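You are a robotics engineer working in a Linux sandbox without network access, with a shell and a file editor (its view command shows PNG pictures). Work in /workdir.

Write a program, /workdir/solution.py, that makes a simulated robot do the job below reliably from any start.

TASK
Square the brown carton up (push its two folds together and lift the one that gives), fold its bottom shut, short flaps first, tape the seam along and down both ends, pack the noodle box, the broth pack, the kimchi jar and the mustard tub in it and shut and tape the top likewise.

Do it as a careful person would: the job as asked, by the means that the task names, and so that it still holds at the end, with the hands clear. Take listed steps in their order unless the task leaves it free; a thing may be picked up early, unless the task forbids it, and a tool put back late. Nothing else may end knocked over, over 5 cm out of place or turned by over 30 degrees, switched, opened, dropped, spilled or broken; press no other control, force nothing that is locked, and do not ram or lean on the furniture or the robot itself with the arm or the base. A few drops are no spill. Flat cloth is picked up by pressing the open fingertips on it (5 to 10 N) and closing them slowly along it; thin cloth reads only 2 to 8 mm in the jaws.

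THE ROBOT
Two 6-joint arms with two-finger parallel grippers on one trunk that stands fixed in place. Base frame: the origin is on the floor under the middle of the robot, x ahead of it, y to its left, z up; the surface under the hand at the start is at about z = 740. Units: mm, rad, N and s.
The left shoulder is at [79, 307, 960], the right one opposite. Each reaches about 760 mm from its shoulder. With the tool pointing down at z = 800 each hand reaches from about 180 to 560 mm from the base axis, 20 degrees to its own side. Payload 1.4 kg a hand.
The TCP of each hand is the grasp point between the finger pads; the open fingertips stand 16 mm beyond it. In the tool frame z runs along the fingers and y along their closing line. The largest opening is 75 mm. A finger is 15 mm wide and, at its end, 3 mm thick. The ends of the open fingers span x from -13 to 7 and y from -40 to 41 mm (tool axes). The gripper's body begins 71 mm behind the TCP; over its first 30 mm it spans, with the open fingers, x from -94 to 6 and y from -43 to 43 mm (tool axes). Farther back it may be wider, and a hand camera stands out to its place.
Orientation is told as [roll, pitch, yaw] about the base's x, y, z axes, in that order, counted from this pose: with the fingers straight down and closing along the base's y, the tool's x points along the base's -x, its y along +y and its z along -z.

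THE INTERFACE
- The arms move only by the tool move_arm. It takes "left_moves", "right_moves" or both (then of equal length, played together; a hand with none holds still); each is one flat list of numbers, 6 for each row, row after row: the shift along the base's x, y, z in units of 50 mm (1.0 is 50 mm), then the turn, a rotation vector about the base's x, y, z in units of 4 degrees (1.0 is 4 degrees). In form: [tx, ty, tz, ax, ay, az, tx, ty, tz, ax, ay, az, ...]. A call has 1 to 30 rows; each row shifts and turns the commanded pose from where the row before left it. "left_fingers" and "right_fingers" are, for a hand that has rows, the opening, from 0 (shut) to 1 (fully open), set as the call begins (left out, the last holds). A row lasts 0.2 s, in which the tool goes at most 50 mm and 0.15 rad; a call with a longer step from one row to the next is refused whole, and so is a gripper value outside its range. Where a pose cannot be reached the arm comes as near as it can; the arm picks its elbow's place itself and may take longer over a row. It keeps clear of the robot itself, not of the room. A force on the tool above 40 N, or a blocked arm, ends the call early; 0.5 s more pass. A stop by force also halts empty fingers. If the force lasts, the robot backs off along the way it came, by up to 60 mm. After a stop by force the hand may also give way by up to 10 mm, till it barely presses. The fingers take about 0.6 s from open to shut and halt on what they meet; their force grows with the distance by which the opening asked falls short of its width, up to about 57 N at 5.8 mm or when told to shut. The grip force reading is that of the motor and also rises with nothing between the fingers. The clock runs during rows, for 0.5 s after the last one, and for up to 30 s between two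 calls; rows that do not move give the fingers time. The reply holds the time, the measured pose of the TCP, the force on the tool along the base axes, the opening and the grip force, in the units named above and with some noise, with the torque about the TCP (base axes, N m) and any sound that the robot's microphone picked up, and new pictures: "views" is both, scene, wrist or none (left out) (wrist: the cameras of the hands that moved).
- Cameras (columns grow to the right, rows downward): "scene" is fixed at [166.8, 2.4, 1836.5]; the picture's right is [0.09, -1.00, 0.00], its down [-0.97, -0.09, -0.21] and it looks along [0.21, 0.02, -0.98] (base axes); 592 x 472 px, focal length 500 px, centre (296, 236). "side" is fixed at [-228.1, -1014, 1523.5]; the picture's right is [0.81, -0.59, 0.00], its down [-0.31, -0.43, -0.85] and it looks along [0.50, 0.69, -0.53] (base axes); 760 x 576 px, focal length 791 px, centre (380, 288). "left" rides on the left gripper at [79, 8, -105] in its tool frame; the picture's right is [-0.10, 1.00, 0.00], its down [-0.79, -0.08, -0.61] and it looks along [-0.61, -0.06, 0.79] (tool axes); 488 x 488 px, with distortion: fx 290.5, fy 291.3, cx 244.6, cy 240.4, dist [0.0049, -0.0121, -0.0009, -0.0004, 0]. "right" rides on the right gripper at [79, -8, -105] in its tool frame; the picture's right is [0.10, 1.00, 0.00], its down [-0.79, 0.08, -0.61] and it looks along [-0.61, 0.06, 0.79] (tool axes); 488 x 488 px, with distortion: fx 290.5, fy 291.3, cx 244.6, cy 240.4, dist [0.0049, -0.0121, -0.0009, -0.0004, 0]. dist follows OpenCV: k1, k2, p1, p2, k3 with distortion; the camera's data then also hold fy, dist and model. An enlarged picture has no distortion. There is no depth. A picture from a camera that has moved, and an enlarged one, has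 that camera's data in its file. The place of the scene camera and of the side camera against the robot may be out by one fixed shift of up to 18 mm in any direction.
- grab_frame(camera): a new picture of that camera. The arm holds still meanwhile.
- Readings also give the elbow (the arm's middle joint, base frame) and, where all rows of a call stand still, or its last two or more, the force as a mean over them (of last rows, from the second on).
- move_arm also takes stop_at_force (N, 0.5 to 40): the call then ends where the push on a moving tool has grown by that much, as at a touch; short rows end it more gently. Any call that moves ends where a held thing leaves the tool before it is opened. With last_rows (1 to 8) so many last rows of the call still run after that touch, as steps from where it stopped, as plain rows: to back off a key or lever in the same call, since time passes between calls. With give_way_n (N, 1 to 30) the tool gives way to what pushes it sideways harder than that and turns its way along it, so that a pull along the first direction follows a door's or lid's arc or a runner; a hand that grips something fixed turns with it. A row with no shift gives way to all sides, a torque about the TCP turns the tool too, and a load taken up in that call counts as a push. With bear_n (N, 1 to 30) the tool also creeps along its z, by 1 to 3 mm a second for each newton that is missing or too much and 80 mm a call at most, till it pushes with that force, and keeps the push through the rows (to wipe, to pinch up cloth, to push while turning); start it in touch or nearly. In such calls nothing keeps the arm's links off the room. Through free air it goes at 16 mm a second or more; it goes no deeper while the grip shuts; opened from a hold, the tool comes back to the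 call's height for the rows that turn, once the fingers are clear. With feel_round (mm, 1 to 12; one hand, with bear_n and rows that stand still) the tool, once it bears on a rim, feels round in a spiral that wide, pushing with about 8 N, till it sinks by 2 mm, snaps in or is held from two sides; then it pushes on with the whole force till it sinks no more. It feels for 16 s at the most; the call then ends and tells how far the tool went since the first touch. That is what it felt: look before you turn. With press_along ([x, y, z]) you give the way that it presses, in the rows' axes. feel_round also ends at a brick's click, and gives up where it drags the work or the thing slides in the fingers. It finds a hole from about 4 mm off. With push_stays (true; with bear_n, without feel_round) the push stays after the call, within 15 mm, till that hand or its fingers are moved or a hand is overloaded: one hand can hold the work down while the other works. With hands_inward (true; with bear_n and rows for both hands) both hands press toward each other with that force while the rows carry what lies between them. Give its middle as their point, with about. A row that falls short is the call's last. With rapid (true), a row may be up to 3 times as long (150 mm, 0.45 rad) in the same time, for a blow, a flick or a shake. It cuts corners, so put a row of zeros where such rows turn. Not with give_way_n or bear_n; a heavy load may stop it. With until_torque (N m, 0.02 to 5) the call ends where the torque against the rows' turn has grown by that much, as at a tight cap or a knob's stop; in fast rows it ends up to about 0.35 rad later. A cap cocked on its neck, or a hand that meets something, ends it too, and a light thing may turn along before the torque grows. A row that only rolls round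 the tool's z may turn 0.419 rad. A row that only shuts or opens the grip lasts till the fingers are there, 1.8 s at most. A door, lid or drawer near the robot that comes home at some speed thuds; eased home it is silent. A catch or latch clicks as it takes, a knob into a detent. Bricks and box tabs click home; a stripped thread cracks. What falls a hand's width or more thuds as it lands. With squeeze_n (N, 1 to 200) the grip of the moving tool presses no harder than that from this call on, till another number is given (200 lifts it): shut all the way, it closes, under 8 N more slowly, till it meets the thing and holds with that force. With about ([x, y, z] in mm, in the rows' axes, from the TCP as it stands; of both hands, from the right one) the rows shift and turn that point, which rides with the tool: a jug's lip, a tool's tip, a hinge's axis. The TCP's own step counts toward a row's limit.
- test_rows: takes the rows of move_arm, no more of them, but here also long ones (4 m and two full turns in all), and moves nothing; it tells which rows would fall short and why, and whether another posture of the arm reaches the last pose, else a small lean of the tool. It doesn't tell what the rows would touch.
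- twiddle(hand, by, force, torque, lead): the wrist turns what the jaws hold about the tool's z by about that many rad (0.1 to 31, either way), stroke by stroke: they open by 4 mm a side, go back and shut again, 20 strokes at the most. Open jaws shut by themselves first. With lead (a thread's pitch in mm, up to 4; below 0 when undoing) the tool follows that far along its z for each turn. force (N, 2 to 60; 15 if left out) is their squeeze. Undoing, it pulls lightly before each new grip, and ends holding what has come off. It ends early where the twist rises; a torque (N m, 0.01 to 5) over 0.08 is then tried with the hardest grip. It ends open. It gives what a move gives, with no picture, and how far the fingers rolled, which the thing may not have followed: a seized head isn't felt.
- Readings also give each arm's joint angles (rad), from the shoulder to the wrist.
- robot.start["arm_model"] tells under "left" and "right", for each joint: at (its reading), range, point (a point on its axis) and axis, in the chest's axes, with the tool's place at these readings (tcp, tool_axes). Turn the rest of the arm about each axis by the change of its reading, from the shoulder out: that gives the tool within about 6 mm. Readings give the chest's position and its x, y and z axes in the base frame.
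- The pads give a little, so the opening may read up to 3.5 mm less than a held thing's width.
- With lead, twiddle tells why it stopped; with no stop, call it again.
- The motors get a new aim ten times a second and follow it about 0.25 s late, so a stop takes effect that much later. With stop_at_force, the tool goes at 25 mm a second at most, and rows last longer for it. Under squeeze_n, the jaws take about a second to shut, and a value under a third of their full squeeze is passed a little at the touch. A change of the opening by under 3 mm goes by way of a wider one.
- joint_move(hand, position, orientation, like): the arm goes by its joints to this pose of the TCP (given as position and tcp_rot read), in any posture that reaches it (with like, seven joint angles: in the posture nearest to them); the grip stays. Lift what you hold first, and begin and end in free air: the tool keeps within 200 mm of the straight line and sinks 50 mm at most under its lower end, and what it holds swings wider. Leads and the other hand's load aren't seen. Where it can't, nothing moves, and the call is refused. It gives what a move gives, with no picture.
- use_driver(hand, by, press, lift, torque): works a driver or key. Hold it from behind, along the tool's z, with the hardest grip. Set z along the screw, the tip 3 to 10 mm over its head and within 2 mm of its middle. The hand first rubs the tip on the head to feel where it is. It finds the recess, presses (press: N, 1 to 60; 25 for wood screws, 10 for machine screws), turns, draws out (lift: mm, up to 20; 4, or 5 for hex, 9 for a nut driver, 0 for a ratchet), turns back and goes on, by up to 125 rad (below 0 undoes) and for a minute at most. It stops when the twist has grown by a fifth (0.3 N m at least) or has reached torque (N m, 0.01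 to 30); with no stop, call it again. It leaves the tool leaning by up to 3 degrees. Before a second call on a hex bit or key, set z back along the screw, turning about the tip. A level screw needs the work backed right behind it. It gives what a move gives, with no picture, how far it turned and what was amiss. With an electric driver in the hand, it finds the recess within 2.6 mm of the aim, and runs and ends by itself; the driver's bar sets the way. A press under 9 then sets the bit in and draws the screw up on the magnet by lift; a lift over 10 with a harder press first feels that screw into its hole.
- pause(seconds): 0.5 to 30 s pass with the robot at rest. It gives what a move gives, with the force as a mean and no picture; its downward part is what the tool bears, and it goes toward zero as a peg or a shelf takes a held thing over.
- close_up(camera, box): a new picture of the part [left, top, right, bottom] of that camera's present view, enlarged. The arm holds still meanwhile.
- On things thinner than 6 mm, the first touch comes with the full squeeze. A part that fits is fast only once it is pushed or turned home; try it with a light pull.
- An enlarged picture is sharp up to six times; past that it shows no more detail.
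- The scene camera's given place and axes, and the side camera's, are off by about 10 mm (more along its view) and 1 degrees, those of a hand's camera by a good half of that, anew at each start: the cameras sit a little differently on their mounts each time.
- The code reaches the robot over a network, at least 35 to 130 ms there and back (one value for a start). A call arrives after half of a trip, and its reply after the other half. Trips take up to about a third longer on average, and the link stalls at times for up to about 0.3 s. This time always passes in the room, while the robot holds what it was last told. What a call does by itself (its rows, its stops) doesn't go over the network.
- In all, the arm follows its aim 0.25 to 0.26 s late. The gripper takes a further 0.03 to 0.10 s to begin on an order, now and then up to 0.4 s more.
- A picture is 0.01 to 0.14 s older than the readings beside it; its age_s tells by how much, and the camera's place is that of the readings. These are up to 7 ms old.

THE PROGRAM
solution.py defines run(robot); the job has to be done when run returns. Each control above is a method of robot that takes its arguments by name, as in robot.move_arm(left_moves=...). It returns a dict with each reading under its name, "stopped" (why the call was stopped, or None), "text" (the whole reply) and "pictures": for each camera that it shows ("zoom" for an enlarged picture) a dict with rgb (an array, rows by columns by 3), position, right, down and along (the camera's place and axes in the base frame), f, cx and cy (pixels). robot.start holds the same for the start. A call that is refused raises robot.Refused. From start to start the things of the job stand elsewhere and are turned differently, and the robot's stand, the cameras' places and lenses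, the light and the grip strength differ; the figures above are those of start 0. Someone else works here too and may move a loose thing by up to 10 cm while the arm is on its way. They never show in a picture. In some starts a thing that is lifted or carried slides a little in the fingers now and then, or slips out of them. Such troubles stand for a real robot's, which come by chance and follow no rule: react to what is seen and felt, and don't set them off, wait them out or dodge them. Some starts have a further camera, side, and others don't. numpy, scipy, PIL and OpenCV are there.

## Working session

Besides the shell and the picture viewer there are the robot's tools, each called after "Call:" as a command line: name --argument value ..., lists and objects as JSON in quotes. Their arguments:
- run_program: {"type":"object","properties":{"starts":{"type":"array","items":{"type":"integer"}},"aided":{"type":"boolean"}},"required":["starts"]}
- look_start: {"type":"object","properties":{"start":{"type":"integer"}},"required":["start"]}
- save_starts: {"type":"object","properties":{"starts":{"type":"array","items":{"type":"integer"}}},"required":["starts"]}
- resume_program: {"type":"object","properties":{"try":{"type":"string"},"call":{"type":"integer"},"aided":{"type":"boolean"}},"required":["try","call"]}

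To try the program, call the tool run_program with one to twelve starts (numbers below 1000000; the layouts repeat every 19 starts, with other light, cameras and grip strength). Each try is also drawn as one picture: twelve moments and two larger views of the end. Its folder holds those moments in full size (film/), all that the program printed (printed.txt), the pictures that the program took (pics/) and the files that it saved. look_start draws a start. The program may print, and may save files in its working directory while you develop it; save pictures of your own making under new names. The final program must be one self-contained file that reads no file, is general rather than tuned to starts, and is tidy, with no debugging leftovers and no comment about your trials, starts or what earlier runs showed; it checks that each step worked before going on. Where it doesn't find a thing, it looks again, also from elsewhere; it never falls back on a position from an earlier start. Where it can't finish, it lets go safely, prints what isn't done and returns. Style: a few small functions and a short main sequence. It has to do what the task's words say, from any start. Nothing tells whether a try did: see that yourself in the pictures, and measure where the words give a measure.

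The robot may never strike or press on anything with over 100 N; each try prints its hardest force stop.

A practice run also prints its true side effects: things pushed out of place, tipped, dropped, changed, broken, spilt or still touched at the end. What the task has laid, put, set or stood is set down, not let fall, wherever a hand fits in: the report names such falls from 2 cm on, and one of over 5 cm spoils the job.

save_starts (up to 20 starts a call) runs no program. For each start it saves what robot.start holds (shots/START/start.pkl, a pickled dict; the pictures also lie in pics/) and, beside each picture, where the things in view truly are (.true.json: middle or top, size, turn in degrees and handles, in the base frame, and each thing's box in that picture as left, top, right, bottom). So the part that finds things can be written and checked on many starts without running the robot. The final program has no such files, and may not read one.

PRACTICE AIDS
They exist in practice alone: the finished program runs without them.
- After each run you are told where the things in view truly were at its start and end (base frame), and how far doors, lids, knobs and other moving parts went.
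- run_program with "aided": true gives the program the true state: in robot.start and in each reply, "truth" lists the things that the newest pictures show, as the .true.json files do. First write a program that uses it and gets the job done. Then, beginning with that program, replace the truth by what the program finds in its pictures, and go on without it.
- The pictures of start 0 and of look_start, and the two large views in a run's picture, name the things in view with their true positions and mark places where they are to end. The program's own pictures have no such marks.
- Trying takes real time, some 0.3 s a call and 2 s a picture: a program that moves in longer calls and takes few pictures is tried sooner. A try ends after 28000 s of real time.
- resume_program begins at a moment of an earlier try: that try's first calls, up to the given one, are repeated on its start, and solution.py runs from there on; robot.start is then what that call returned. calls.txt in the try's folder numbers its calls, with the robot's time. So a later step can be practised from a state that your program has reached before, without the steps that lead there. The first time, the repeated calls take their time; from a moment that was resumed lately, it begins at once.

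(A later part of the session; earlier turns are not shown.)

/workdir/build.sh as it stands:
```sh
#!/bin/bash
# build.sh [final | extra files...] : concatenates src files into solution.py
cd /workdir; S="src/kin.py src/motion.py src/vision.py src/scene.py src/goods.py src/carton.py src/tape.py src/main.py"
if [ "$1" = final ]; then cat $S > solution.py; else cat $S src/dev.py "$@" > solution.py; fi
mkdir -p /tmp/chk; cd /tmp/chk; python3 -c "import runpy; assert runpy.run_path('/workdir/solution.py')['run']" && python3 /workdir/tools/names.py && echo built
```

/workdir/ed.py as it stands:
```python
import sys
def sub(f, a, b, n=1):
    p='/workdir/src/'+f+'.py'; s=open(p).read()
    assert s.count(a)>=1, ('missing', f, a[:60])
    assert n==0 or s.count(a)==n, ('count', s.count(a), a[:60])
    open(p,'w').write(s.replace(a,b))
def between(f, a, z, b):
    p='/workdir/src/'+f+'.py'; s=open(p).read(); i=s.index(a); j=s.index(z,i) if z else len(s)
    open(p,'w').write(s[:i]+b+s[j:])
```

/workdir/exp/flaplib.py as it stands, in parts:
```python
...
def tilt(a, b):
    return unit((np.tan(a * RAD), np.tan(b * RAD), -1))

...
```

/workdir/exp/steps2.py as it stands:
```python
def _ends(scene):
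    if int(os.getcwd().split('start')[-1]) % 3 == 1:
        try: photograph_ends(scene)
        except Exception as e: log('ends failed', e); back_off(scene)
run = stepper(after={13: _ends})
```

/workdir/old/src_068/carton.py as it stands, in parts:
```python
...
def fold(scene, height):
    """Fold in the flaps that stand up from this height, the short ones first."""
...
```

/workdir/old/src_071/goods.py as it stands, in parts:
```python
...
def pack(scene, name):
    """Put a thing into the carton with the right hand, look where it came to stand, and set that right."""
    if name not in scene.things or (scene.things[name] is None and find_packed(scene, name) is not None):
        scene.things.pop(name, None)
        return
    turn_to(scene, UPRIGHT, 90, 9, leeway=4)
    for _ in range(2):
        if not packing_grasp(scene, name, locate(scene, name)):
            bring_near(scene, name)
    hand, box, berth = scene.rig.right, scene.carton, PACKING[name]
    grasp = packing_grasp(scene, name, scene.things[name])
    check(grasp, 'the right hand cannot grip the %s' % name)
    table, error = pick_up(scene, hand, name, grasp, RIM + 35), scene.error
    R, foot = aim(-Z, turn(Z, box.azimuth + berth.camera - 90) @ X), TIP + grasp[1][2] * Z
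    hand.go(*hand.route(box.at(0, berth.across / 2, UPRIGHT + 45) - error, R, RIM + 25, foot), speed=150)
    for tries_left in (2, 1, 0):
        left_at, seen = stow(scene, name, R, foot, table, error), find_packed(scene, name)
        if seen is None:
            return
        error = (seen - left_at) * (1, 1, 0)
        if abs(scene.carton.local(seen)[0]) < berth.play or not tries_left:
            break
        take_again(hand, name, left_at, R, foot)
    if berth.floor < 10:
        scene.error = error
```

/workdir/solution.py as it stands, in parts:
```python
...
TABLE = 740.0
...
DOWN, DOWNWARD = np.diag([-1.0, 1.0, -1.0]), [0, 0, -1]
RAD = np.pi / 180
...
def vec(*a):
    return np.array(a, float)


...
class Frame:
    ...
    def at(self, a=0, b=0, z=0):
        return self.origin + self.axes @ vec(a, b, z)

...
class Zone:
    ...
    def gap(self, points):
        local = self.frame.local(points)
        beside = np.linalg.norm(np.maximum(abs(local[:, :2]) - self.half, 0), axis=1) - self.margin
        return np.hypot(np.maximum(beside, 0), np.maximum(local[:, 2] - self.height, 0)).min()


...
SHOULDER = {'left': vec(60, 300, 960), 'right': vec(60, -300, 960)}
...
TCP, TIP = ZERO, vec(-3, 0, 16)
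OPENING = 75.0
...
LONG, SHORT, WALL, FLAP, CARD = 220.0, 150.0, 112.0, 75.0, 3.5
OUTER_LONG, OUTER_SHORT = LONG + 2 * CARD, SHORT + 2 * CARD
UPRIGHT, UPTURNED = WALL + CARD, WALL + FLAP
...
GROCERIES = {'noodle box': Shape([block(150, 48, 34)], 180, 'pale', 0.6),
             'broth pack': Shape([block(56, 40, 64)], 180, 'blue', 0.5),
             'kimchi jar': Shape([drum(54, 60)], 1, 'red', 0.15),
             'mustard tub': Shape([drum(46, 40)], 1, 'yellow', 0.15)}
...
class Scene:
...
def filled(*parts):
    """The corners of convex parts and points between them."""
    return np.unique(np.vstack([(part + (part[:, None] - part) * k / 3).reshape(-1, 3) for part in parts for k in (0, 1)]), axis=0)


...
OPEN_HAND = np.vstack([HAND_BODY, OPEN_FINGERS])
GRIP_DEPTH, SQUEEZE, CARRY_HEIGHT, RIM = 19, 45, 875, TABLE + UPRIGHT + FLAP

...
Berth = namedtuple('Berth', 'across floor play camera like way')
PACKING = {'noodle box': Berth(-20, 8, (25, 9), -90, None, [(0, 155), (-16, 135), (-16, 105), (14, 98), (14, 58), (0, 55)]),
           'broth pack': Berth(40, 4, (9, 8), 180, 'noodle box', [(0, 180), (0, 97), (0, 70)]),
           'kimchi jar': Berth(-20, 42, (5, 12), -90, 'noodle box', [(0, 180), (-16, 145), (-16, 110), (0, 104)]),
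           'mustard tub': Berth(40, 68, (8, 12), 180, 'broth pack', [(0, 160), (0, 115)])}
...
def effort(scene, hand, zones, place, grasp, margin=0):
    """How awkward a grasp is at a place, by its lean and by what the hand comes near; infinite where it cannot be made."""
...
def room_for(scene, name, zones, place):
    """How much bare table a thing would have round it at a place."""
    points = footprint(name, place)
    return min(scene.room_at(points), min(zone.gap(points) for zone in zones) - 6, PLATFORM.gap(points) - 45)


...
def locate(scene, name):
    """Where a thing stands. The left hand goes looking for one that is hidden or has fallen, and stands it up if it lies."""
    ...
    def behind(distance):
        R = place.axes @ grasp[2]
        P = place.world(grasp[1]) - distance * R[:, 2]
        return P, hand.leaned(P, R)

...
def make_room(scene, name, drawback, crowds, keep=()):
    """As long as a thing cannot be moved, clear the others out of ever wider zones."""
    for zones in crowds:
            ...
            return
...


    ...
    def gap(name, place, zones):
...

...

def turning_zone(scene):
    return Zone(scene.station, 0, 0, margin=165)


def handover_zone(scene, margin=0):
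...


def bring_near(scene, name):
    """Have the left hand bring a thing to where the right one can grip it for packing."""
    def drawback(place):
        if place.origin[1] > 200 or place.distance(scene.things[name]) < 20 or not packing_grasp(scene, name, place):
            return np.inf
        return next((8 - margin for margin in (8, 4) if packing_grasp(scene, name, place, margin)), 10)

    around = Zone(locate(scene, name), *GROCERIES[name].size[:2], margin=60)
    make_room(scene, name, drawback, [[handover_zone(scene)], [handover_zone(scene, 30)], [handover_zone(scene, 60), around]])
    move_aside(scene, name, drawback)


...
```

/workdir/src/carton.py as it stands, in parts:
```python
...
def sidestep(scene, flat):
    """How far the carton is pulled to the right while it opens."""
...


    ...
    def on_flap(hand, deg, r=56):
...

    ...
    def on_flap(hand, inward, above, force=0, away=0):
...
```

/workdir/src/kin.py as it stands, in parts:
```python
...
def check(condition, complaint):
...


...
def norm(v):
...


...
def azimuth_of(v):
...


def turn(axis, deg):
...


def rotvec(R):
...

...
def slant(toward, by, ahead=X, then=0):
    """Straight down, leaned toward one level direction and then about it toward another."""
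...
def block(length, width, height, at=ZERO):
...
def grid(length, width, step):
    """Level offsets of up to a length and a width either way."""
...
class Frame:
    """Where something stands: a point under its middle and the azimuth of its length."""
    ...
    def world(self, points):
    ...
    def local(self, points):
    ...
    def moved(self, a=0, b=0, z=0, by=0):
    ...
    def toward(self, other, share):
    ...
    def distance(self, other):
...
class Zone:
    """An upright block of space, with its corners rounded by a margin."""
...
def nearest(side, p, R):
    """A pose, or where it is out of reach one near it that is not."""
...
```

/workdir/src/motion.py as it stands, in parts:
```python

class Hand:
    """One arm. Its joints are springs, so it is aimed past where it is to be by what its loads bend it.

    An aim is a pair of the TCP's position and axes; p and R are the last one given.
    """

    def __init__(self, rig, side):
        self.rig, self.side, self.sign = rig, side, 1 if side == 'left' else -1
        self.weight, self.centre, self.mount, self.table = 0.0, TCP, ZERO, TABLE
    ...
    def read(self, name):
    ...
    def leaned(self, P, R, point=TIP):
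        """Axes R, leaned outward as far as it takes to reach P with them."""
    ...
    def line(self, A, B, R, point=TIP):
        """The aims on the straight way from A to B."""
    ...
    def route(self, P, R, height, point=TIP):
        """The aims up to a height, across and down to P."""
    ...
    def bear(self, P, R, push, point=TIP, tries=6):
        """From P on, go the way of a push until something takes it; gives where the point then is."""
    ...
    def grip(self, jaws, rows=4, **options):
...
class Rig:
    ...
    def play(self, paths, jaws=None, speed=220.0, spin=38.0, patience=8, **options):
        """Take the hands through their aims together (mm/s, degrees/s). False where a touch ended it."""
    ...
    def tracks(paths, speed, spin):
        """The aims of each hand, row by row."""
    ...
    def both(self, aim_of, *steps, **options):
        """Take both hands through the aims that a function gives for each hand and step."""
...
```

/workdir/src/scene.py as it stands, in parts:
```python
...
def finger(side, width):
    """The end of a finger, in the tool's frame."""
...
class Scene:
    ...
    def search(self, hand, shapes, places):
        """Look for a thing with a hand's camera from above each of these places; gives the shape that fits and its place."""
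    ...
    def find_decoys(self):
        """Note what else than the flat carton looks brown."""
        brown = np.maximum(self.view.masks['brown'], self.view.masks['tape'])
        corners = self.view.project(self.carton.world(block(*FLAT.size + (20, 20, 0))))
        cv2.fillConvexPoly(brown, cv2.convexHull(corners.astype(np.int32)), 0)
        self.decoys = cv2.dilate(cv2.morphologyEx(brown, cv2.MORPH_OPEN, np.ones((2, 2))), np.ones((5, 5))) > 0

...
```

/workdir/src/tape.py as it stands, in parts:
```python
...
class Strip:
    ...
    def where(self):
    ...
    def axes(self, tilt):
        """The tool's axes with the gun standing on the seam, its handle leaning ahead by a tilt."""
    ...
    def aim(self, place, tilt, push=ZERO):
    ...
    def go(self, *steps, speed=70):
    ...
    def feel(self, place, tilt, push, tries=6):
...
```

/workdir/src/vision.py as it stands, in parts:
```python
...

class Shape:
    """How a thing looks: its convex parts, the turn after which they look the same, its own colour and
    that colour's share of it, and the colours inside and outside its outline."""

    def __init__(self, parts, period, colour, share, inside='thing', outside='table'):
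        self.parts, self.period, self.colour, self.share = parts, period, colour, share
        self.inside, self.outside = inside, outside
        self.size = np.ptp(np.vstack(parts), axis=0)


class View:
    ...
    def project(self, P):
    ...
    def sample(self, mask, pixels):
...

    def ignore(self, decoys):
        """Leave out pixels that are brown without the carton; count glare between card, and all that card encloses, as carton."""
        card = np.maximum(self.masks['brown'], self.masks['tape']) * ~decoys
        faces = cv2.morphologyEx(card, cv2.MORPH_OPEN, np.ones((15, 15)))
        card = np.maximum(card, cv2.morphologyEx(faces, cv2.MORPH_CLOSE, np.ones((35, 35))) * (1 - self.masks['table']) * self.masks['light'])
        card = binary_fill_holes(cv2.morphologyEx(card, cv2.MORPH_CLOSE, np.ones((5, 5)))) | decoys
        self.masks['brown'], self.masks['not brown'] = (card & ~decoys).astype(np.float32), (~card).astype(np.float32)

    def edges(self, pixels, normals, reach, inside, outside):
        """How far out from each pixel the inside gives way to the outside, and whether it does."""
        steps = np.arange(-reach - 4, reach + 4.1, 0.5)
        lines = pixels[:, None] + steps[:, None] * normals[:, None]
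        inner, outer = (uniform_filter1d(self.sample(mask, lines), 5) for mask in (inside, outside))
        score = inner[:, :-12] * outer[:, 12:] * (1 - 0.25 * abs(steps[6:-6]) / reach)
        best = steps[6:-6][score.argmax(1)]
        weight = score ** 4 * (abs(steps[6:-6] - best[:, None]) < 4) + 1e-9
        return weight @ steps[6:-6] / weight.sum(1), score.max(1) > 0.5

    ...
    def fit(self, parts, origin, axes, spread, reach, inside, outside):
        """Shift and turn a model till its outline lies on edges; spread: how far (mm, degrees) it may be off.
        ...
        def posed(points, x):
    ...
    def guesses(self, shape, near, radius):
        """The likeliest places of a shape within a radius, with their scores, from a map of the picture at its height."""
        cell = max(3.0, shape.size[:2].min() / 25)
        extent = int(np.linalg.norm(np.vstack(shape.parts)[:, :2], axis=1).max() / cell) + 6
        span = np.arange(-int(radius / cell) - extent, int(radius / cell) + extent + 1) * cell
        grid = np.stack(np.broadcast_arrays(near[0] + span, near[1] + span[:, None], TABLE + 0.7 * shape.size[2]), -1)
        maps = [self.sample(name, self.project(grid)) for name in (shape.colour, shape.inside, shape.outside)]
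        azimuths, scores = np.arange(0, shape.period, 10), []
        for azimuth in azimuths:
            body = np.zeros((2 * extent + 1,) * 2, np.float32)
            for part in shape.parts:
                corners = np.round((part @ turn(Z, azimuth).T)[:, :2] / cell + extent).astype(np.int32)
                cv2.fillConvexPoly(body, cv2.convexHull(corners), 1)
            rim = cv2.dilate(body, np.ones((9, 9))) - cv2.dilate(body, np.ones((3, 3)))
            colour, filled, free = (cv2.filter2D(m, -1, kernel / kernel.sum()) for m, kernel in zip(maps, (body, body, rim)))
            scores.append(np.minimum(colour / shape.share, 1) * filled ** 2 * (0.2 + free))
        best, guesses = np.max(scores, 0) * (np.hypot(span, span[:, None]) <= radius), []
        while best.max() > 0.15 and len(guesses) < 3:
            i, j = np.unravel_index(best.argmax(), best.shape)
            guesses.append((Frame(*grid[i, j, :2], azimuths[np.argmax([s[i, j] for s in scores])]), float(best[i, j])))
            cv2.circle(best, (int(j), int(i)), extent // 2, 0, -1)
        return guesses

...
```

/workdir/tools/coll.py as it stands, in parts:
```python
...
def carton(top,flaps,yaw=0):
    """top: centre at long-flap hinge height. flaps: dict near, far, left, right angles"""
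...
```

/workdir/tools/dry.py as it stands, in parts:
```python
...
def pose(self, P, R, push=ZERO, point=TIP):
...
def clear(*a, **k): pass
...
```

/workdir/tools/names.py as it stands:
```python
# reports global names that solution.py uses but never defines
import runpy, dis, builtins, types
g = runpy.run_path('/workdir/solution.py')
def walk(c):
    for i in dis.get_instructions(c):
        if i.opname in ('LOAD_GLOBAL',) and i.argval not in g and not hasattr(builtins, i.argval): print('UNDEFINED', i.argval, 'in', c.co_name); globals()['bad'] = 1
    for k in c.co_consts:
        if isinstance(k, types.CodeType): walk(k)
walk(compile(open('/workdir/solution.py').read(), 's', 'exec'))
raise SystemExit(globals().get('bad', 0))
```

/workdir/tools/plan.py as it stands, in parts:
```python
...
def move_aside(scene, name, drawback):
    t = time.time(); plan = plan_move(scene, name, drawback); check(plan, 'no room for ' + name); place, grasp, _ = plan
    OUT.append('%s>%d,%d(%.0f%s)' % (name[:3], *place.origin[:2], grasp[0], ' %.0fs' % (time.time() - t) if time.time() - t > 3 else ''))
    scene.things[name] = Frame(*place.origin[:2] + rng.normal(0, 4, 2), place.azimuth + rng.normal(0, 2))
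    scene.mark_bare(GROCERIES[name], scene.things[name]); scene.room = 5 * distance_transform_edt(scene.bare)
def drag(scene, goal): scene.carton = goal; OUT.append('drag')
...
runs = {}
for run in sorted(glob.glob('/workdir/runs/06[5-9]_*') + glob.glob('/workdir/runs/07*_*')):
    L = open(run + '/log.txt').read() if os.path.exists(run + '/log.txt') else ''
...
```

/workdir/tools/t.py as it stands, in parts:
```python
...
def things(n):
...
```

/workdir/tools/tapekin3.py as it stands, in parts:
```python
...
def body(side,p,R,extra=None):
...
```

```bash
cd /workdir && head -20 tools/boxset.py | cut -c1-200; ./build.sh exp/steps2.py && time python3 tools/plan.py 0 2>&1 | cut -c1-200
```

```text
# builds a list of scene pictures with the carton's fitted frame and state
exec(open('/workdir/tools/off.py').read())
def boxset(pattern):
    out=[]
    for run in sorted(glob.glob('/workdir/runs/'+pattern)):
        grabs=[int(l.split()[0]) for l in open(run+'/calls.txt') if 'grab_frame' in l]
        pics=[p for p in sorted(glob.glob(run+'/pics/*.png')) if not os.path.basename(p).startswith('000')]
        if len(pics)!=len(grabs): print('skip',run,len(pics),len(grabs)); continue
        step=0; last=None
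        for l in open(run+'/log.txt'):
            if 'SAVED step' in l: step=int(l.split()[-1])
            m=re.match(r' *(\d+)#(\d+) find_carton',l)
            if not m or int(m[2]) not in grabs: continue
            f=re.search(r"F\((.*?),(.*?),.*?\|(.*?)\) h(\d+) misfit ([\d. ]*)",l)
            if f: last=Frame(*map(float,f.groups()[:3]))
            out.append(dict(run=run,step=step,t=int(m[1]),pic=pics[grabs.index(int(m[2]))],box=last,h=f and int(f[4]),misfit=f and f[5],first=pics[2]))
    return out
def view_for(e):
    d=pic(e['pic']); v=View(d,shift_of(e['run'])); v.rgb=d['rgb']; return v
built
0 079_start76 F(400,-170,740|90.0) noo>524,144(0 3s) mus>296,120(3 14s) kim>428,84(0 13s) bro>296,300(0 5s) drag | noo>344,12(0 4s) ; bro>332,36(0) ; kim>416,48(0) ; ;
1 079_start77 F(400,-166,740|90.0) mus>476,180(0) kim>452,264(0 7s) bro>452,348(0 4s) drag | noo>392,108(0) ; bro>404,96(0) ; kim>380,120(0 4s) ; mus>428,84(0 4s) ;
Traceback (most recent call last):
  File "/workdir/tools/plan.py", line 41, in <module>
    if not packing_grasp(sc, name, sc.things[name]): bring_near(sc, name)
                                                     ~~~~~~~~~~^^^^^^^^^^
  File "sol", line 1022, in bring_near
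  File "sol", line 985, in make_room
  File "sol", line 889, in plan_move
  File "sol", line 1018, in drawback
  File "sol", line 1018, in <genexpr>
  File "sol", line 124, in distance
AttributeError: 'NoneType' object has no attribute 'origin'
real	3m0.448s
user	2m59.810s
sys	0m0.071s
```

```bash
cd /workdir && sed -i 's/scene.room = 5 \* distance_transform_edt(scene.bare)$/scene.room = 5 * distance_transform_edt(scene.bare); return place/' tools/plan.py && sed -i "s#glob.glob('/workdir/runs/07\*_\*')#glob.glob('/workdir/runs/07*_*') + glob.glob('/workdir/runs/081_*')#" tools/plan.py && sed -i '/if len(sys.argv) > 2: print/d' tools/plan.py && (OMP_NUM_THREADS=1 python3 tools/plan.py 0 2 3 4 5 6 7 8 9 10 > /tmp/planA.txt 2>&1 &) ; (OMP_NUM_THREADS=1 python3 tools/plan.py 0 11 12 13 14 15 16 17 18 > /tmp/planB.txt 2>&1 &); awk 'length>125{print FILENAME": "FNR": "length}' src/{kin,motion,vision,scene,goods,carton,tape,main}.py | wc -l;  awk 'length>120{print FILENAME":"FNR": "$0}' src/{kin,motion,vision,scene,goods,carton,tape,main}.py
```

```text
35
src/kin.py:181:     """Joint angles that bring a point of the tool to P and leave room for a bend, with axes as near to R as they can be."""
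src/kin.py:189:     return q if np.all((low <= q) & (q <= high)) else least_squares(miss, np.clip(q, low, high), bounds=(low, high), ftol=1e-3).x
src/motion.py:57:         return [self.pose(P, self.leaned(P, R, point), point=point) for P in np.linspace(A, B, 2 + int(norm(B - A) / 40))]
src/motion.py:68:         return self.line(here, vec(*here[:2], height), self.axes, point)[1:] if here[2] < height - 5 else [(self.p, self.R)]
src/motion.py:147:         self.heard += ' '.join(line for line in self.last['text'].split('\n') if 'heard' in line).replace(',', ' ').split()
src/motion.py:152:         short = {m[1]: (int(m[2]), float(m[3])) for m in re.finditer(r'(\w+) hand out of reach.*?row (\d+).*?short by ([\d.]+) mm', self.last['text'])}
src/motion.py:168:             legs = {hand: (tracks[hand][-1], nearest(hand.side, *path[min(k, len(path) - 1)])) for hand, path in paths.items()}
src/motion.py:169:             seconds = max(max(norm(p1 - p0) / speed, norm(rotvec(R1 @ R0.T)) / (spin * RAD)) for (p0, R0), (p1, R1) in legs.values())
src/motion.py:188:         self.both(aim_of, *[(*step, 0, force) for step in [first] * 8 + steps], speed=speed, bear_n=force, hands_inward=True)
src/vision.py:32:         table = (green - warm > np.interp(light, (-1, 0, 0.3), (0.1, 0.075, 0.04))) & (green + warm > 0.03) & (abs(warm) < 0.15)
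src/vision.py:64:         outer = [all(cv2.pointPolygonTest(hull, tuple(pixel), False) < 0 for hull in hulls) for pixel in self.project(points) + 3 * normals]
src/vision.py:68:         """Leave out pixels that are brown without the carton; count glare between card, and all that card encloses, as carton."""
src/vision.py:71:         card = np.maximum(card, cv2.morphologyEx(faces, cv2.MORPH_CLOSE, np.ones((35, 35))) * (1 - self.masks['table']) * self.masks['light'])
src/vision.py:105:             slopes = np.column_stack([((self.project(posed(points, x + d)) - pixels) * normals).sum(1) for d in np.eye(6)])
src/vision.py:116:         """The likeliest places of a shape within a radius, with their scores, from a map of the picture at its height."""
src/vision.py:129:             colour, filled, free = (cv2.filter2D(m, -1, kernel / kernel.sum()) for m, kernel in zip(maps, (body, body, rim)))
src/vision.py:141:         origin, axes, support = self.fit(shape.parts, guess.origin, guess.axes, spread, 12 + top / 8, shape.inside, shape.outside)
src/vision.py:149:             cv2.fillConvexPoly(body, cv2.convexHull(np.round(16 * self.project(place.world(part))).astype(np.int32)), 1, shift=4)
src/vision.py:151:         return (body * self.masks[shape.outside] + round_it * self.masks[shape.inside]).sum() / (4 * np.sqrt(body.sum() + 1))
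src/vision.py:155:         own = cv2.morphologyEx(cv2.morphologyEx(self.masks[shape.colour], cv2.MORPH_OPEN, np.ones((2, 2))), cv2.MORPH_CLOSE, np.ones((7, 7)))
src/vision.py:170:         """Where a shape fits best, and the share of its outline found; depth and tilt: how far the table may seem out of place.
src/scene.py:11:     return [Shape([part + np.outer(part @ way, X) * np.tan(deg * RAD) for part in parts], 180, 'brown', 0.8, 'brown', 'not brown')
src/scene.py:27:                        for a in (-OUTER_LONG / 2, OUTER_LONG / 2) for r in (0, FLAP)]) for side, deg in zip((-1, 1), angles)]
src/scene.py:87:         seen, _, support = view.fit(fingers, p - hand.axes @ hand.mount, hand.axes, vec(12, 12, 12, 0.01, 0.01, 0.01), 14, 'dark', 'light')
src/scene.py:94:         """Look for a thing with a hand's camera from above each of these places; gives the shape that fits and its place."""
src/scene.py:135:         light = self.view.sample('lightness', self.view.project(self.carton.moved(z=self.shape.size[2]).world(grid(90, 50, 10))[None]))
src/scene.py:149:         """Note where the scene picture shows groceries and bare table; a hidden or unmoved thing keeps its last place."""
src/scene.py:154:                 self.things[name] = last if last and last.distance(found) < 18 else Frame(*found.origin[:2], found.azimuth)
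src/scene.py:167:         """Correct the scene camera's height by the flat carton's size, and its place by where it shows the fingertips."""
src/goods.py:7:     return np.unique(np.vstack([(part + (part[:, None] - part) * k / 3).reshape(-1, 3) for part in parts for k in (0, 1)]), axis=0)
src/goods.py:10: # What the hand takes up on its last 70 mm to a grip: the gripper's body, the camera and the wrist, then the open fingers.
src/goods.py:11: HAND_BODY = filled(block(102, 86, 93, vec(-47, 0, -155)), block(34, 50, 104, vec(80, 0, -209)), block(70, 70, 100, vec(-44, 0, -230)))
src/goods.py:12: OPEN_FINGERS = np.vstack([filled(finger(side, OPENING)[1::2]) for side in (-1, 1)] + [block(101, 124, 10, vec(-45, 0, -62))])
src/goods.py:21: PACKING = {'noodle box': Berth(-20, 8, (25, 9), -90, None, [(0, 155), (-16, 135), (-16, 105), (14, 98), (14, 58), (0, 55)]),
src/goods.py:31:     return place.world(np.array([(a, b, 0) for a in np.linspace(-0.5, 0.5, 11) * length for b in np.linspace(-0.5, 0.5, 4) * width]))
src/goods.py:46:     """Ways to grip a thing from above, each as its awkwardness, the fingertips' place and the tool's axes in its frame."""
src/goods.py:55:     """Pairs of grasps: of a thing on its side, and of the same thing once a quarter turn of the hand has stood it up."""
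src/goods.py:65:     """How awkward a grasp is at a place, by its lean and by what the hand comes near; infinite where it cannot be made."""
src/goods.py:98:         way = start.distance(place) / 60 + abs(by) / 60 + max(norm(place.origin[:2] - SHOULDER['left'][:2]) - 440, 0) / 20
src/goods.py:111:     """Where a thing stands. The left hand goes looking for one that is hidden or has fallen, and stands it up if it lies."""
src/goods.py:117:         shape, scene.things[name] = scene.search(scene.rig.left, [usual, *looks], [scene.fallen.get(name, places[0]), *places])
src/goods.py:142:         check(seen and seen.distance(place) < 45 and abs(seen.azimuth - place.azimuth) < 20, 'the %s is not where it was' % name)
src/goods.py:143:         hand.table, agreed = np.clip(seen.origin[2], TABLE - 1, TABLE + 10), seen.distance(place) < 6 and len(distances) == 1
src/goods.py:148:     check(hand.go(hand.pose(*behind(0)), stop_at_force=12) or hand.where()[2] < behind(8)[0][2], 'the fingers landed on the %s' % name)
src/goods.py:174:     """Bring a thing elsewhere with the left hand: just above the table where the way is free, else over what stands on it."""
src/goods.py:182:     if first is last and all(room_for(scene, name, zones, at) > 9 and effort(scene, hand, zones, at, last) < 9 for at in way[1:-1]):
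src/goods.py:204:     """Move the groceries that stand in or close to these zones, if possible to where they will not be in the way again."""
src/goods.py:209:         return np.inf if gap(name, place, zones + [turning_zone(scene)]) < 10 else 4 * (gap(name, place, [handover_zone(scene)]) < 10)
src/goods.py:213:             crowds = [zones + [Zone(scene.things[name], *GROCERIES[name].size[:2], margin=margin)] for margin in (45, 90)]
src/goods.py:235:     make_room(scene, name, drawback, [[handover_zone(scene)], [handover_zone(scene, 30)], [handover_zone(scene, 60), around]])
src/goods.py:246:     return aim(-Z, scene.carton.moved(by=PACKING[name].camera - 90).along), TIP + (GROCERIES[name].size[2] - GRIP_DEPTH) * Z
src/goods.py:262:     hand.go(*hand.route(scene.carton.at(0, PACKING[name].across / 2, UPRIGHT + 45) - scene.errors[name], R, RIM + 25, foot), speed=150)
src/goods.py:294:     """Put a thing into the carton, look where it came to stand, and set that right; one that fell in is set down anew."""
src/goods.py:302:         if seen is None or name not in scene.things and np.all(abs(scene.carton.local(seen)[:2] - (0, berth.across)) < berth.play):
src/carton.py:6:     """Where the carton is to stand: between the table's edge and the leaflet, clear of the gun, and within both arms' reach."""
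src/carton.py:28:     rig.both(on_card, *[(0, 16)] * 14, *[(k / 6, 16, 3.5) for k in range(7)], (1, 16), speed=75, bear_n=6, press_along=DOWNWARD)
src/carton.py:44:         fold, swept = end.moved(FLAT.size[0] / 2), [Zone(flat.toward(end, k / 3), *FLAT.size[:2], margin=15) for k in range(4)]
src/carton.py:45:         opened = [Zone(fold.moved(b=-25), 150, 190), Zone(fold.moved(-sidestep(scene, end)), 210, 290), turning_zone(scene)]
src/carton.py:143:         return hand.pose(hinge - 52 * turn(Y, pitch) @ X + np.interp(body, (60, 80), (45, 58)) * Y, axes(pitch), point=TCP)
src/carton.py:165:         z = slant(-out, np.interp(deg, (0, 90, 135, 160), (42, 40, 30, 18)), -top.across, np.interp(deg, (-25, 40), (12, 3)))
src/carton.py:179:     """Each hand in turn bends a long flap down to level, so that it stays leaning in, while the other backs the carton up."""
src/carton.py:196:         rig.play({hand: [on_flap(hand, -30, 56)], other: [on_flap(other, -25, z, 0, aside) for z in (56, low)]}, speed=150)
src/carton.py:253:     steps = [(0, 17, 161, 64), (0.5, 24, 186, 78), (1, 20, 174, 88), (1, 18, 136, 88), (1, 0, 120, 95), (1, -22, 99, 100)]
src/tape.py:25:         hand.go(*hand.route(place.world(grip[0]) + above * Z, place.axes @ grip[1], TABLE + 27 + above, TCP), jaws=OPENING)
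src/tape.py:61:         way = [first.toward(last, t).moved(by=(last.azimuth - first.azimuth) * (t * t - t)) for t in np.linspace(0, 1, 8)]
src/tape.py:107:     """One strip of tape, laid by feel. Places are the roller's: along the seam, across it and above the flaps' hinges."""
src/tape.py:135:         return self.seam.local(self.hand.bear(self.seam.world(place), self.axes(tilt), self.seam.axes @ push, self.roller, tries))
src/tape.py:187:         wall = Frame(*self.seam.world(np.mean(touches, 0))[:2], self.seam.azimuth + azimuth_of(touches[1] - touches[0]), self.seam.origin[2])
src/tape.py:226:         self.go((*off, self.tilt), (*off[:2], max(off[2], 30), self.tilt), (*place[:2], max(off[2], 70), min(self.tilt, 35)), speed=100)
src/tape.py:297:     check(gun.place.distance(gun.home) < 25 and abs(gun.place.azimuth - gun.home.azimuth) < 15, 'the tape gun is not back in its place')
```

```bash
cd /workdir && cat > /tmp/tidy.py <<'E'
exec(open('/workdir/ed.py').read())
sub('kin','"""Joint angles that bring a point of the tool to P and leave room for a bend, with axes as near to R as they can be."""','"""Joint angles that bring a point of the tool to P and leave room for a bend, with axes as near R as can be."""')
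sub('kin','''    return q if np.all((low <= q) & (q <= high)) else least_squares(miss, np.clip(q, low, high), bounds=(low, high), ftol=1e-3).x''',
'''    if np.all((low <= q) & (q <= high)):
        return q
    return least_squares(miss, np.clip(q, low, high), bounds=(low, high), ftol=1e-3).x''')
sub('motion','''        return [self.pose(P, self.leaned(P, R, point), point=point) for P in np.linspace(A, B, 2 + int(norm(B - A) / 40))]''',
'''        places = np.linspace(A, B, 2 + int(norm(B - A) / 40))
        return [self.pose(P, self.leaned(P, R, point), point=point) for P in places]''')
sub('motion','''        return self.line(here, vec(*here[:2], height), self.axes, point)[1:] if here[2] < height - 5 else [(self.p, self.R)]''',
'''        if here[2] >= height - 5:
            return [(self.p, self.R)]
        return self.line(here, vec(*here[:2], height), self.axes, point)[1:]''')
sub('motion','''        self.heard += ' '.join(line for line in self.last['text'].split('\\n') if 'heard' in line).replace(',', ' ').split()''',
'''        text = self.last['text']
        self.heard += ' '.join(line for line in text.split('\\n') if 'heard' in line).replace(',', ' ').split()''')
sub('motion','''        short = {m[1]: (int(m[2]), float(m[3])) for m in re.finditer(r'(\\w+) hand out of reach.*?row (\\d+).*?short by ([\\d.]+) mm', self.last['text'])}''',
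'''        short = {side: (int(row), float(miss)) for side, row, miss in SHORTFALL.findall(text)}''')
sub('motion','''class Hand:''','''SHORTFALL = re.compile(r'(\\w+) hand out of reach.*?row (\\d+).*?short by ([\\d.]+) mm')


class Hand:''')
sub('motion','''            legs = {hand: (tracks[hand][-1], nearest(hand.side, *path[min(k, len(path) - 1)])) for hand, path in paths.items()}
            seconds = max(max(norm(p1 - p0) / speed, norm(rotvec(R1 @ R0.T)) / (spin * RAD)) for (p0, R0), (p1, R1) in legs.values())''',
'''            legs = {hand: (tracks[hand][-1], nearest(hand.side, *path[min(k, len(path) - 1)]))
                    for hand, path in paths.items()}
            seconds = max(max(norm(p1 - p0) / speed, norm(rotvec(R1 @ R0.T)) / (spin * RAD))
                          for (p0, R0), (p1, R1) in legs.values())''')
sub('motion','''        self.both(aim_of, *[(*step, 0, force) for step in [first] * 8 + steps], speed=speed, bear_n=force, hands_inward=True)''',
'''        self.both(aim_of, *[(*step, 0, force) for step in [first] * 8 + steps],
                  speed=speed, bear_n=force, hands_inward=True)''')
sub('vision','''        table = (green - warm > np.interp(light, (-1, 0, 0.3), (0.1, 0.075, 0.04))) & (green + warm > 0.03) & (abs(warm) < 0.15)''',
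'''        least_green = np.interp(light, (-1, 0, 0.3), (0.1, 0.075, 0.04))
        table = (green - warm > least_green) & (green + warm > 0.03) & (abs(warm) < 0.15)''')
sub('vision','''        outer = [all(cv2.pointPolygonTest(hull, tuple(pixel), False) < 0 for hull in hulls) for pixel in self.project(points) + 3 * normals]''',
'''        outer = [all(cv2.pointPolygonTest(hull, tuple(pixel), False) < 0 for hull in hulls)
                 for pixel in self.project(points) + 3 * normals]''')
between('vision','    def ignore(self, decoys):','    def edges(','''    def ignore(self, decoys):
        """Leave out what is brown without the carton; count glare on card, and all that card encloses, as carton."""
        card = np.maximum(self.masks['brown'], self.masks['tape']) * ~decoys
        glare = bridged(trimmed(card, 15), 35) * (1 - self.masks['table']) * self.masks['light']
        card = binary_fill_holes(bridged(np.maximum(card, glare), 5)) | decoys
        self.masks['brown'], self.masks['not brown'] = (card & ~decoys).astype(np.float32), (~card).astype(np.float32)

''')
sub('vision','''class Shape:''','''def trimmed(mask, size):
    """A mask without its parts that are thinner than a size."""
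    return cv2.morphologyEx(mask, cv2.MORPH_OPEN, np.ones((size, size)))


def bridged(mask, size):
    """A mask without its gaps that are narrower than a size."""
    return cv2.morphologyEx(mask, cv2.MORPH_CLOSE, np.ones((size, size)))


class Shape:''')
sub('vision','''        own = cv2.morphologyEx(cv2.morphologyEx(self.masks[shape.colour], cv2.MORPH_OPEN, np.ones((2, 2))), cv2.MORPH_CLOSE, np.ones((7, 7)))''',
'''        own = bridged(trimmed(self.masks[shape.colour], 2), 7)''')
sub('scene',"cv2.dilate(cv2.morphologyEx(brown, cv2.MORPH_OPEN, np.ones((2, 2))), np.ones((5, 5)))","cv2.dilate(trimmed(brown, 2), np.ones((5, 5)))")
sub('vision','''            slopes = np.column_stack([((self.project(posed(points, x + d)) - pixels) * normals).sum(1) for d in np.eye(6)])''',
'''            shifts = [self.project(posed(points, x + d)) - pixels for d in np.eye(6)]
            slopes = np.column_stack([(shift * normals).sum(1) for shift in shifts])''')
sub('vision','"""The likeliest places of a shape within a radius, with their scores, from a map of the picture at its height."""','"""The likeliest places of a shape within a radius, with their scores, from a map at the shape\'s height."""')
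sub('vision','''            colour, filled, free = (cv2.filter2D(m, -1, kernel / kernel.sum()) for m, kernel in zip(maps, (body, body, rim)))
            scores.append(np.minimum(colour / shape.share, 1) * filled ** 2 * (0.2 + free))''',
'''            colour, full, free = (cv2.filter2D(m, -1, k / k.sum()) for m, k in zip(maps, (body, body, rim)))
            scores.append(np.minimum(colour / shape.share, 1) * full ** 2 * (0.2 + free))''')
sub('vision',"        grid = np.stack(np.broadcast_arrays(near[0] + span","        plane = np.stack(np.broadcast_arrays(near[0] + span")
sub('vision',"self.sample(name, self.project(grid))","self.sample(name, self.project(plane))")
sub('vision',"Frame(*grid[i, j, :2], azimuths","Frame(*plane[i, j, :2], azimuths")
sub('vision','''        origin, axes, support = self.fit(shape.parts, guess.origin, guess.axes, spread, 12 + top / 8, shape.inside, shape.outside)''',
'''        origin, axes, support = self.fit(shape.parts, guess.origin, guess.axes, spread, 12 + top / 8,
                                         shape.inside, shape.outside)''')
sub('vision','''            cv2.fillConvexPoly(body, cv2.convexHull(np.round(16 * self.project(place.world(part))).astype(np.int32)), 1, shift=4)''',
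'''            corners = np.round(16 * self.project(place.world(part))).astype(np.int32)
            cv2.fillConvexPoly(body, cv2.convexHull(corners), 1, shift=4)''')
sub('vision','''        return (body * self.masks[shape.outside] + round_it * self.masks[shape.inside]).sum() / (4 * np.sqrt(body.sum() + 1))''',
'''        wrong = body * self.masks[shape.outside] + round_it * self.masks[shape.inside]
        return wrong.sum() / (4 * np.sqrt(body.sum() + 1))''')
sub('vision','''        """Where a shape fits best, and the share of its outline found; depth and tilt: how far the table may seem out of place.
        If that share is under doubt against the table, the shape is also looked for by its own colour."""''',
'''        """Where a shape fits best, and the share of its outline found; the table may seem off by a depth and a tilt.
        If that share is under doubt against the table, the shape is also looked for by its own colour."""''')
sub('scene','''    return [Shape([part + np.outer(part @ way, X) * np.tan(deg * RAD) for part in parts], 180, 'brown', 0.8, 'brown', 'not brown')
            for deg in angles]''','''    return [Shape([part + np.outer(part @ way, X) * np.tan(deg * RAD) for part in parts],
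                  180, 'brown', 0.8, 'brown', 'not brown') for deg in angles]''')
sub('scene','''                       for a in (-OUTER_LONG / 2, OUTER_LONG / 2) for r in (0, FLAP)]) for side, deg in zip((-1, 1), angles)]''',
'''                       for a in (-OUTER_LONG / 2, OUTER_LONG / 2) for r in (0, FLAP)])
             for side, deg in zip((-1, 1), angles)]''')
sub('scene','''        seen, _, support = view.fit(fingers, p - hand.axes @ hand.mount, hand.axes, vec(12, 12, 12, 0.01, 0.01, 0.01), 14, 'dark', 'light')''',
'''        spread = vec(12, 12, 12, 0.01, 0.01, 0.01)
        seen, _, support = view.fit(fingers, p - hand.axes @ hand.mount, hand.axes, spread, 14, 'dark', 'light')''')
sub('scene','"""Look for a thing with a hand\'s camera from above each of these places; gives the shape that fits and its place."""','"""Look for a thing with a hand\'s camera from above these places; gives the shape that fits and its place."""')
sub('scene','''        light = self.view.sample('lightness', self.view.project(self.carton.moved(z=self.shape.size[2]).world(grid(90, 50, 10))[None]))''',
'''        top = self.carton.moved(z=self.shape.size[2]).world(grid(90, 50, 10))
        light = self.view.sample('lightness', self.view.project(top[None]))''')
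sub('scene','"""Note where the scene picture shows groceries and bare table; a hidden or unmoved thing keeps its last place."""','"""Note where the scene picture shows groceries and bare table; a hidden or unmoved thing keeps its place."""')
sub('scene','''                self.things[name] = last if last and last.distance(found) < 18 else Frame(*found.origin[:2], found.azimuth)''',
'''                if not last or last.distance(found) >= 18:
                    self.things[name] = Frame(*found.origin[:2], found.azimuth)''')
sub('scene','"""Correct the scene camera\'s height by the flat carton\'s size, and its place by where it shows the fingertips."""','"""Correct the scene camera\'s height by the flat carton\'s size, and its place by the fingertips."""')
sub('goods','''    return np.unique(np.vstack([(part + (part[:, None] - part) * k / 3).reshape(-1, 3) for part in parts for k in (0, 1)]), axis=0)''',
'''    points = [(part + (part[:, None] - part) * k / 3).reshape(-1, 3) for part in parts for k in (0, 1)]
    return np.unique(np.vstack(points), axis=0)''')
between('goods','# What the hand takes up on its last','GRIP_DEPTH, SQUEEZE','''# The room that the gripper's body, the camera and the wrist take on their way to a grip, and that of the open fingers.
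HAND_BODY = filled(block(102, 86, 93, vec(-47, 0, -155)), block(34, 50, 104, vec(80, 0, -209)),
                   block(70, 70, 100, vec(-44, 0, -230)))
OPEN_FINGERS = [filled(finger(side, OPENING)[1::2]) for side in (-1, 1)]
OPEN_HAND = np.vstack([HAND_BODY, *OPEN_FINGERS, block(101, 124, 10, vec(-45, 0, -62))])
''')
sub('goods','''PACKING = {'noodle box': Berth(-20, 8, (25, 9), -90, None, [(0, 155), (-16, 135), (-16, 105), (14, 98), (14, 58), (0, 55)]),''',
'''PACKING = {'noodle box': Berth(-20, 8, (25, 9), -90, None,
                               [(0, 155), (-16, 135), (-16, 105), (14, 98), (14, 58), (0, 55)]),''')
sub('goods','''    return place.world(np.array([(a, b, 0) for a in np.linspace(-0.5, 0.5, 11) * length for b in np.linspace(-0.5, 0.5, 4) * width]))''',
'''    points = product(np.linspace(-0.5, 0.5, 11) * length, np.linspace(-0.5, 0.5, 4) * width, [0])
    return place.world(np.array(list(points)))''')
sub('goods','"""Ways to grip a thing from above, each as its awkwardness, the fingertips\' place and the tool\'s axes in its frame."""','"""Ways to grip a thing from above: their awkwardness, and the fingertips\' place and tool\'s axes in its frame."""')
sub('goods','"""Pairs of grasps: of a thing on its side, and of the same thing once a quarter turn of the hand has stood it up."""','"""Pairs of grasps: of a thing on its side, and of the same once a quarter turn of the hand has stood it up."""')
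sub('goods','"""How awkward a grasp is at a place, by its lean and by what the hand comes near; infinite where it cannot be made."""','"""How awkward a grasp is at a place, by its lean and what the hand comes near; infinite if it cannot be made."""')
sub('goods','''        way = start.distance(place) / 60 + abs(by) / 60 + max(norm(place.origin[:2] - SHOULDER['left'][:2]) - 440, 0) / 20''',
'''        stretch = max(norm(place.origin[:2] - SHOULDER['left'][:2]) - 440, 0)
        way = start.distance(place) / 60 + abs(by) / 60 + stretch / 20''')
sub('goods','"""Where a thing stands. The left hand goes looking for one that is hidden or has fallen, and stands it up if it lies."""','"""Where a thing stands. The left hand looks for one that is hidden or has fallen, and stands it up if it lies."""')
sub('goods','''        shape, scene.things[name] = scene.search(scene.rig.left, [usual, *looks], [scene.fallen.get(name, places[0]), *places])''',
'''        likeliest = scene.fallen.get(name, places[0])
        shape, scene.things[name] = scene.search(scene.rig.left, [usual, *looks], [likeliest, *places])''')
sub('goods','''        check(seen and seen.distance(place) < 45 and abs(seen.azimuth - place.azimuth) < 20, 'the %s is not where it was' % name)
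        hand.table, agreed = np.clip(seen.origin[2], TABLE - 1, TABLE + 10), seen.distance(place) < 6 and len(distances) == 1''',
'''        check(seen and seen.distance(place) < 45 and abs(seen.azimuth - place.azimuth) < 20,
              'the %s is not where it was' % name)
        hand.table = np.clip(seen.origin[2], TABLE - 1, TABLE + 10)
        agreed = seen.distance(place) < 6 and len(distances) == 1''')
sub('goods','''    check(hand.go(hand.pose(*behind(0)), stop_at_force=12) or hand.where()[2] < behind(8)[0][2], 'the fingers landed on the %s' % name)''',
'''    untouched = hand.go(hand.pose(*behind(0)), stop_at_force=12)
    check(untouched or hand.where()[2] < behind(8)[0][2], 'the fingers landed on the %s' % name)''')
sub('goods','"""Bring a thing elsewhere with the left hand: just above the table where the way is free, else over what stands on it."""','"""Bring a thing elsewhere with the left hand: just above the table where the way is free, else higher."""')
sub('goods','''    if first is last and all(room_for(scene, name, zones, at) > 9 and effort(scene, hand, zones, at, last) < 9 for at in way[1:-1]):''',
'''    free = (room_for(scene, name, zones, at) > 9 and effort(scene, hand, zones, at, last) < 9 for at in way[1:-1])
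    if first is last and all(free):''')
sub('goods','"""Move the groceries that stand in or close to these zones, if possible to where they will not be in the way again."""','"""Move the groceries that stand in or close to these zones, if possible to where they stay out of the way."""')
sub('goods','''        return np.inf if gap(name, place, zones + [turning_zone(scene)]) < 10 else 4 * (gap(name, place, [handover_zone(scene)]) < 10)''',
'''        if gap(name, place, zones + [turning_zone(scene)]) < 10:
            return np.inf
        return 4 * (gap(name, place, [handover_zone(scene)]) < 10)''')
sub('goods','''            crowds = [zones + [Zone(scene.things[name], *GROCERIES[name].size[:2], margin=margin)] for margin in (45, 90)]
            make_room(scene, name, drawback, crowds, keep)''',
'''            make_room(scene, name, drawback, [zones + [around(scene, name, margin)] for margin in (45, 90)], keep)''')
sub('goods','''def turning_zone(scene):''','''def around(scene, name, margin):
    return Zone(locate(scene, name), *GROCERIES[name].size[:2], margin=margin)


def turning_zone(scene):''')
sub('goods','''    around = Zone(locate(scene, name), *GROCERIES[name].size[:2], margin=60)
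    make_room(scene, name, drawback, [[handover_zone(scene)], [handover_zone(scene, 30)], [handover_zone(scene, 60), around]])''',
'''    crowds = [handover_zone(scene)], [handover_zone(scene, 30)], [handover_zone(scene, 60), around(scene, name, 60)]
    make_room(scene, name, drawback, crowds)''')
sub('goods','''    return aim(-Z, scene.carton.moved(by=PACKING[name].camera - 90).along), TIP + (GROCERIES[name].size[2] - GRIP_DEPTH) * Z''',
'''    R = aim(-Z, scene.carton.moved(by=PACKING[name].camera - 90).along)
    return R, TIP + (GROCERIES[name].size[2] - GRIP_DEPTH) * Z''')
sub('goods','''    hand.go(*hand.route(scene.carton.at(0, PACKING[name].across / 2, UPRIGHT + 45) - scene.errors[name], R, RIM + 25, foot), speed=150)''',
'''    over = scene.carton.at(0, PACKING[name].across / 2, UPRIGHT + 45) - scene.errors[name]
    hand.go(*hand.route(over, R, RIM + 25, foot), speed=150)''')
sub('goods','"""Put a thing into the carton, look where it came to stand, and set that right; one that fell in is set down anew."""','"""Put a thing into the carton, look where it stands and set that right; one that fell in is set down anew."""')
sub('goods','''        if seen is None or name not in scene.things and np.all(abs(scene.carton.local(seen)[:2] - (0, berth.across)) < berth.play):
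            return''','''        if seen is None:
            return
        if name not in scene.things and np.all(abs(scene.carton.local(seen)[:2] - (0, berth.across)) < berth.play):
            return''')
sub('carton','"""Where the carton is to stand: between the table\'s edge and the leaflet, clear of the gun, and within both arms\' reach."""','"""Where the carton is to stand: between the table\'s edge and the leaflet, clear of the gun, and within reach."""')
sub('carton','''    rig.both(on_card, *[(0, 16)] * 14, *[(k / 6, 16, 3.5) for k in range(7)], (1, 16), speed=75, bear_n=6, press_along=DOWNWARD)''',
'''    rig.both(on_card, *[(0, 16)] * 14, *[(k / 6, 16, 3.5) for k in range(7)], (1, 16),
             speed=75, bear_n=6, press_along=DOWNWARD)''')
sub('carton','''        fold, swept = end.moved(FLAT.size[0] / 2), [Zone(flat.toward(end, k / 3), *FLAT.size[:2], margin=15) for k in range(4)]
        opened = [Zone(fold.moved(b=-25), 150, 190), Zone(fold.moved(-sidestep(scene, end)), 210, 290), turning_zone(scene)]
        clear(scene, swept + opened, within=0 if ready else 8)''',
'''        fold = end.moved(FLAT.size[0] / 2)
        swept = [Zone(flat.toward(end, k / 3), *FLAT.size[:2], margin=15) for k in range(4)]
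        opened = [Zone(fold.moved(b=-25), 150, 190), Zone(fold.moved(-sidestep(scene, end)), 210, 290)]
        clear(scene, swept + opened + [turning_zone(scene)], within=0 if ready else 8)''')
sub('carton','''        return hand.pose(hinge - 52 * turn(Y, pitch) @ X + np.interp(body, (60, 80), (45, 58)) * Y, axes(pitch), point=TCP)''',
'''        pinch = hinge - 52 * turn(Y, pitch) @ X + np.interp(body, (60, 80), (45, 58)) * Y
        return hand.pose(pinch, axes(pitch), point=TCP)''')
sub('carton','''        z = slant(-out, np.interp(deg, (0, 90, 135, 160), (42, 40, 30, 18)), -top.across, np.interp(deg, (-25, 40), (12, 3)))''',
'''        lean, ahead = np.interp(deg, (0, 90, 135, 160), (42, 40, 30, 18)), np.interp(deg, (-25, 40), (12, 3))
        z = slant(-out, lean, -top.across, ahead)''')
sub('carton','"""Each hand in turn bends a long flap down to level, so that it stays leaning in, while the other backs the carton up."""','"""Each hand in turn bends a long flap level, so that it stays leaning in, while the other backs the carton up."""')
sub('carton','''        rig.play({hand: [on_flap(hand, -30, 56)], other: [on_flap(other, -25, z, 0, aside) for z in (56, low)]}, speed=150)''',
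'''        rig.play({hand: [on_flap(hand, -30, 56)],
                  other: [on_flap(other, -25, z, 0, aside) for z in (56, low)]}, speed=150)''')
sub('carton','''    steps = [(0, 17, 161, 64), (0.5, 24, 186, 78), (1, 20, 174, 88), (1, 18, 136, 88), (1, 0, 120, 95), (1, -22, 99, 100)]''',
'''    steps = [(0, 17, 161, 64), (0.5, 24, 186, 78), (1, 20, 174, 88),
             (1, 18, 136, 88), (1, 0, 120, 95), (1, -22, 99, 100)]''')
sub('tape','''        hand.go(*hand.route(place.world(grip[0]) + above * Z, place.axes @ grip[1], TABLE + 27 + above, TCP), jaws=OPENING)''',
'''        P, R = place.world(grip[0]) + above * Z, place.axes @ grip[1]
        hand.go(*hand.route(P, R, TABLE + 27 + above, TCP), jaws=OPENING)''')
sub('tape','''        way = [first.toward(last, t).moved(by=(last.azimuth - first.azimuth) * (t * t - t)) for t in np.linspace(0, 1, 8)]''',
'''        twist = last.azimuth - first.azimuth
        way = [first.toward(last, t).moved(by=twist * (t * t - t)) for t in np.linspace(0, 1, 8)]''')
sub('tape','"""One strip of tape, laid by feel. Places are the roller\'s: along the seam, across it and above the flaps\' hinges."""','"""One strip of tape, laid by feel. Places are the roller\'s: along the seam, across it and above the hinges."""')
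sub('tape','''        return self.seam.local(self.hand.bear(self.seam.world(place), self.axes(tilt), self.seam.axes @ push, self.roller, tries))''',
'''        """From a place on, go the way of a push till the roller meets the carton; gives where."""
        met = self.hand.bear(self.seam.world(place), self.axes(tilt), self.seam.axes @ push, self.roller, tries)
        return self.seam.local(met)''')
sub('tape','''        wall = Frame(*self.seam.world(np.mean(touches, 0))[:2], self.seam.azimuth + azimuth_of(touches[1] - touches[0]), self.seam.origin[2])''',
'''        x, y, _ = self.seam.world(np.mean(touches, 0))
        wall = Frame(x, y, self.seam.azimuth + azimuth_of(touches[1] - touches[0]), self.seam.origin[2])''')
sub('tape','''        self.go((*off, self.tilt), (*off[:2], max(off[2], 30), self.tilt), (*place[:2], max(off[2], 70), min(self.tilt, 35)), speed=100)''',
'''        self.go((*off, self.tilt), (*off[:2], max(off[2], 30), self.tilt),
                (*place[:2], max(off[2], 70), min(self.tilt, 35)), speed=100)''')
sub('tape','''    check(gun.place.distance(gun.home) < 25 and abs(gun.place.azimuth - gun.home.azimuth) < 15, 'the tape gun is not back in its place')''',
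'''    check(gun.place.distance(gun.home) < 25 and abs(gun.place.azimuth - gun.home.azimuth) < 15,
          'the tape gun is not back in its place')''')
E
cp -r src /tmp/src_before_tidy; python3 /tmp/tidy.py; awk 'length>120{print FILENAME":"FNR": "$0}' src/{kin,motion,vision,scene,goods,carton,tape,main}.py; cat /tmp/planA.txt /tmp/planB.txt | cut -c1-200
```

```text
2 081_start78 F(400,-170,740|90.0) noo>488,156(0) bro>272,96(0 3s) kim>368,84(2 11s) drag | noo>416,12(0 3s) ; ; ; mus>428,60(3 11s) ;
3 081_start79 F(400,-170,740|90.0) kim>404,120(0) kim>404,156(0) noo>296,108(0 4s) drag | ; bro>380,72(0) ; kim>380,120(0) ; mus>392,108(0 4s) ;
11 079_start68 F(388,-178,740|90.0) noo>320,84(0 3s) kim>476,96(0 6s) bro>332,156(1 5s) drag | noo>320,60(5) ; bro>332,132(0) ; kim>428,72(0) ; mus>380,120(0) ;
```

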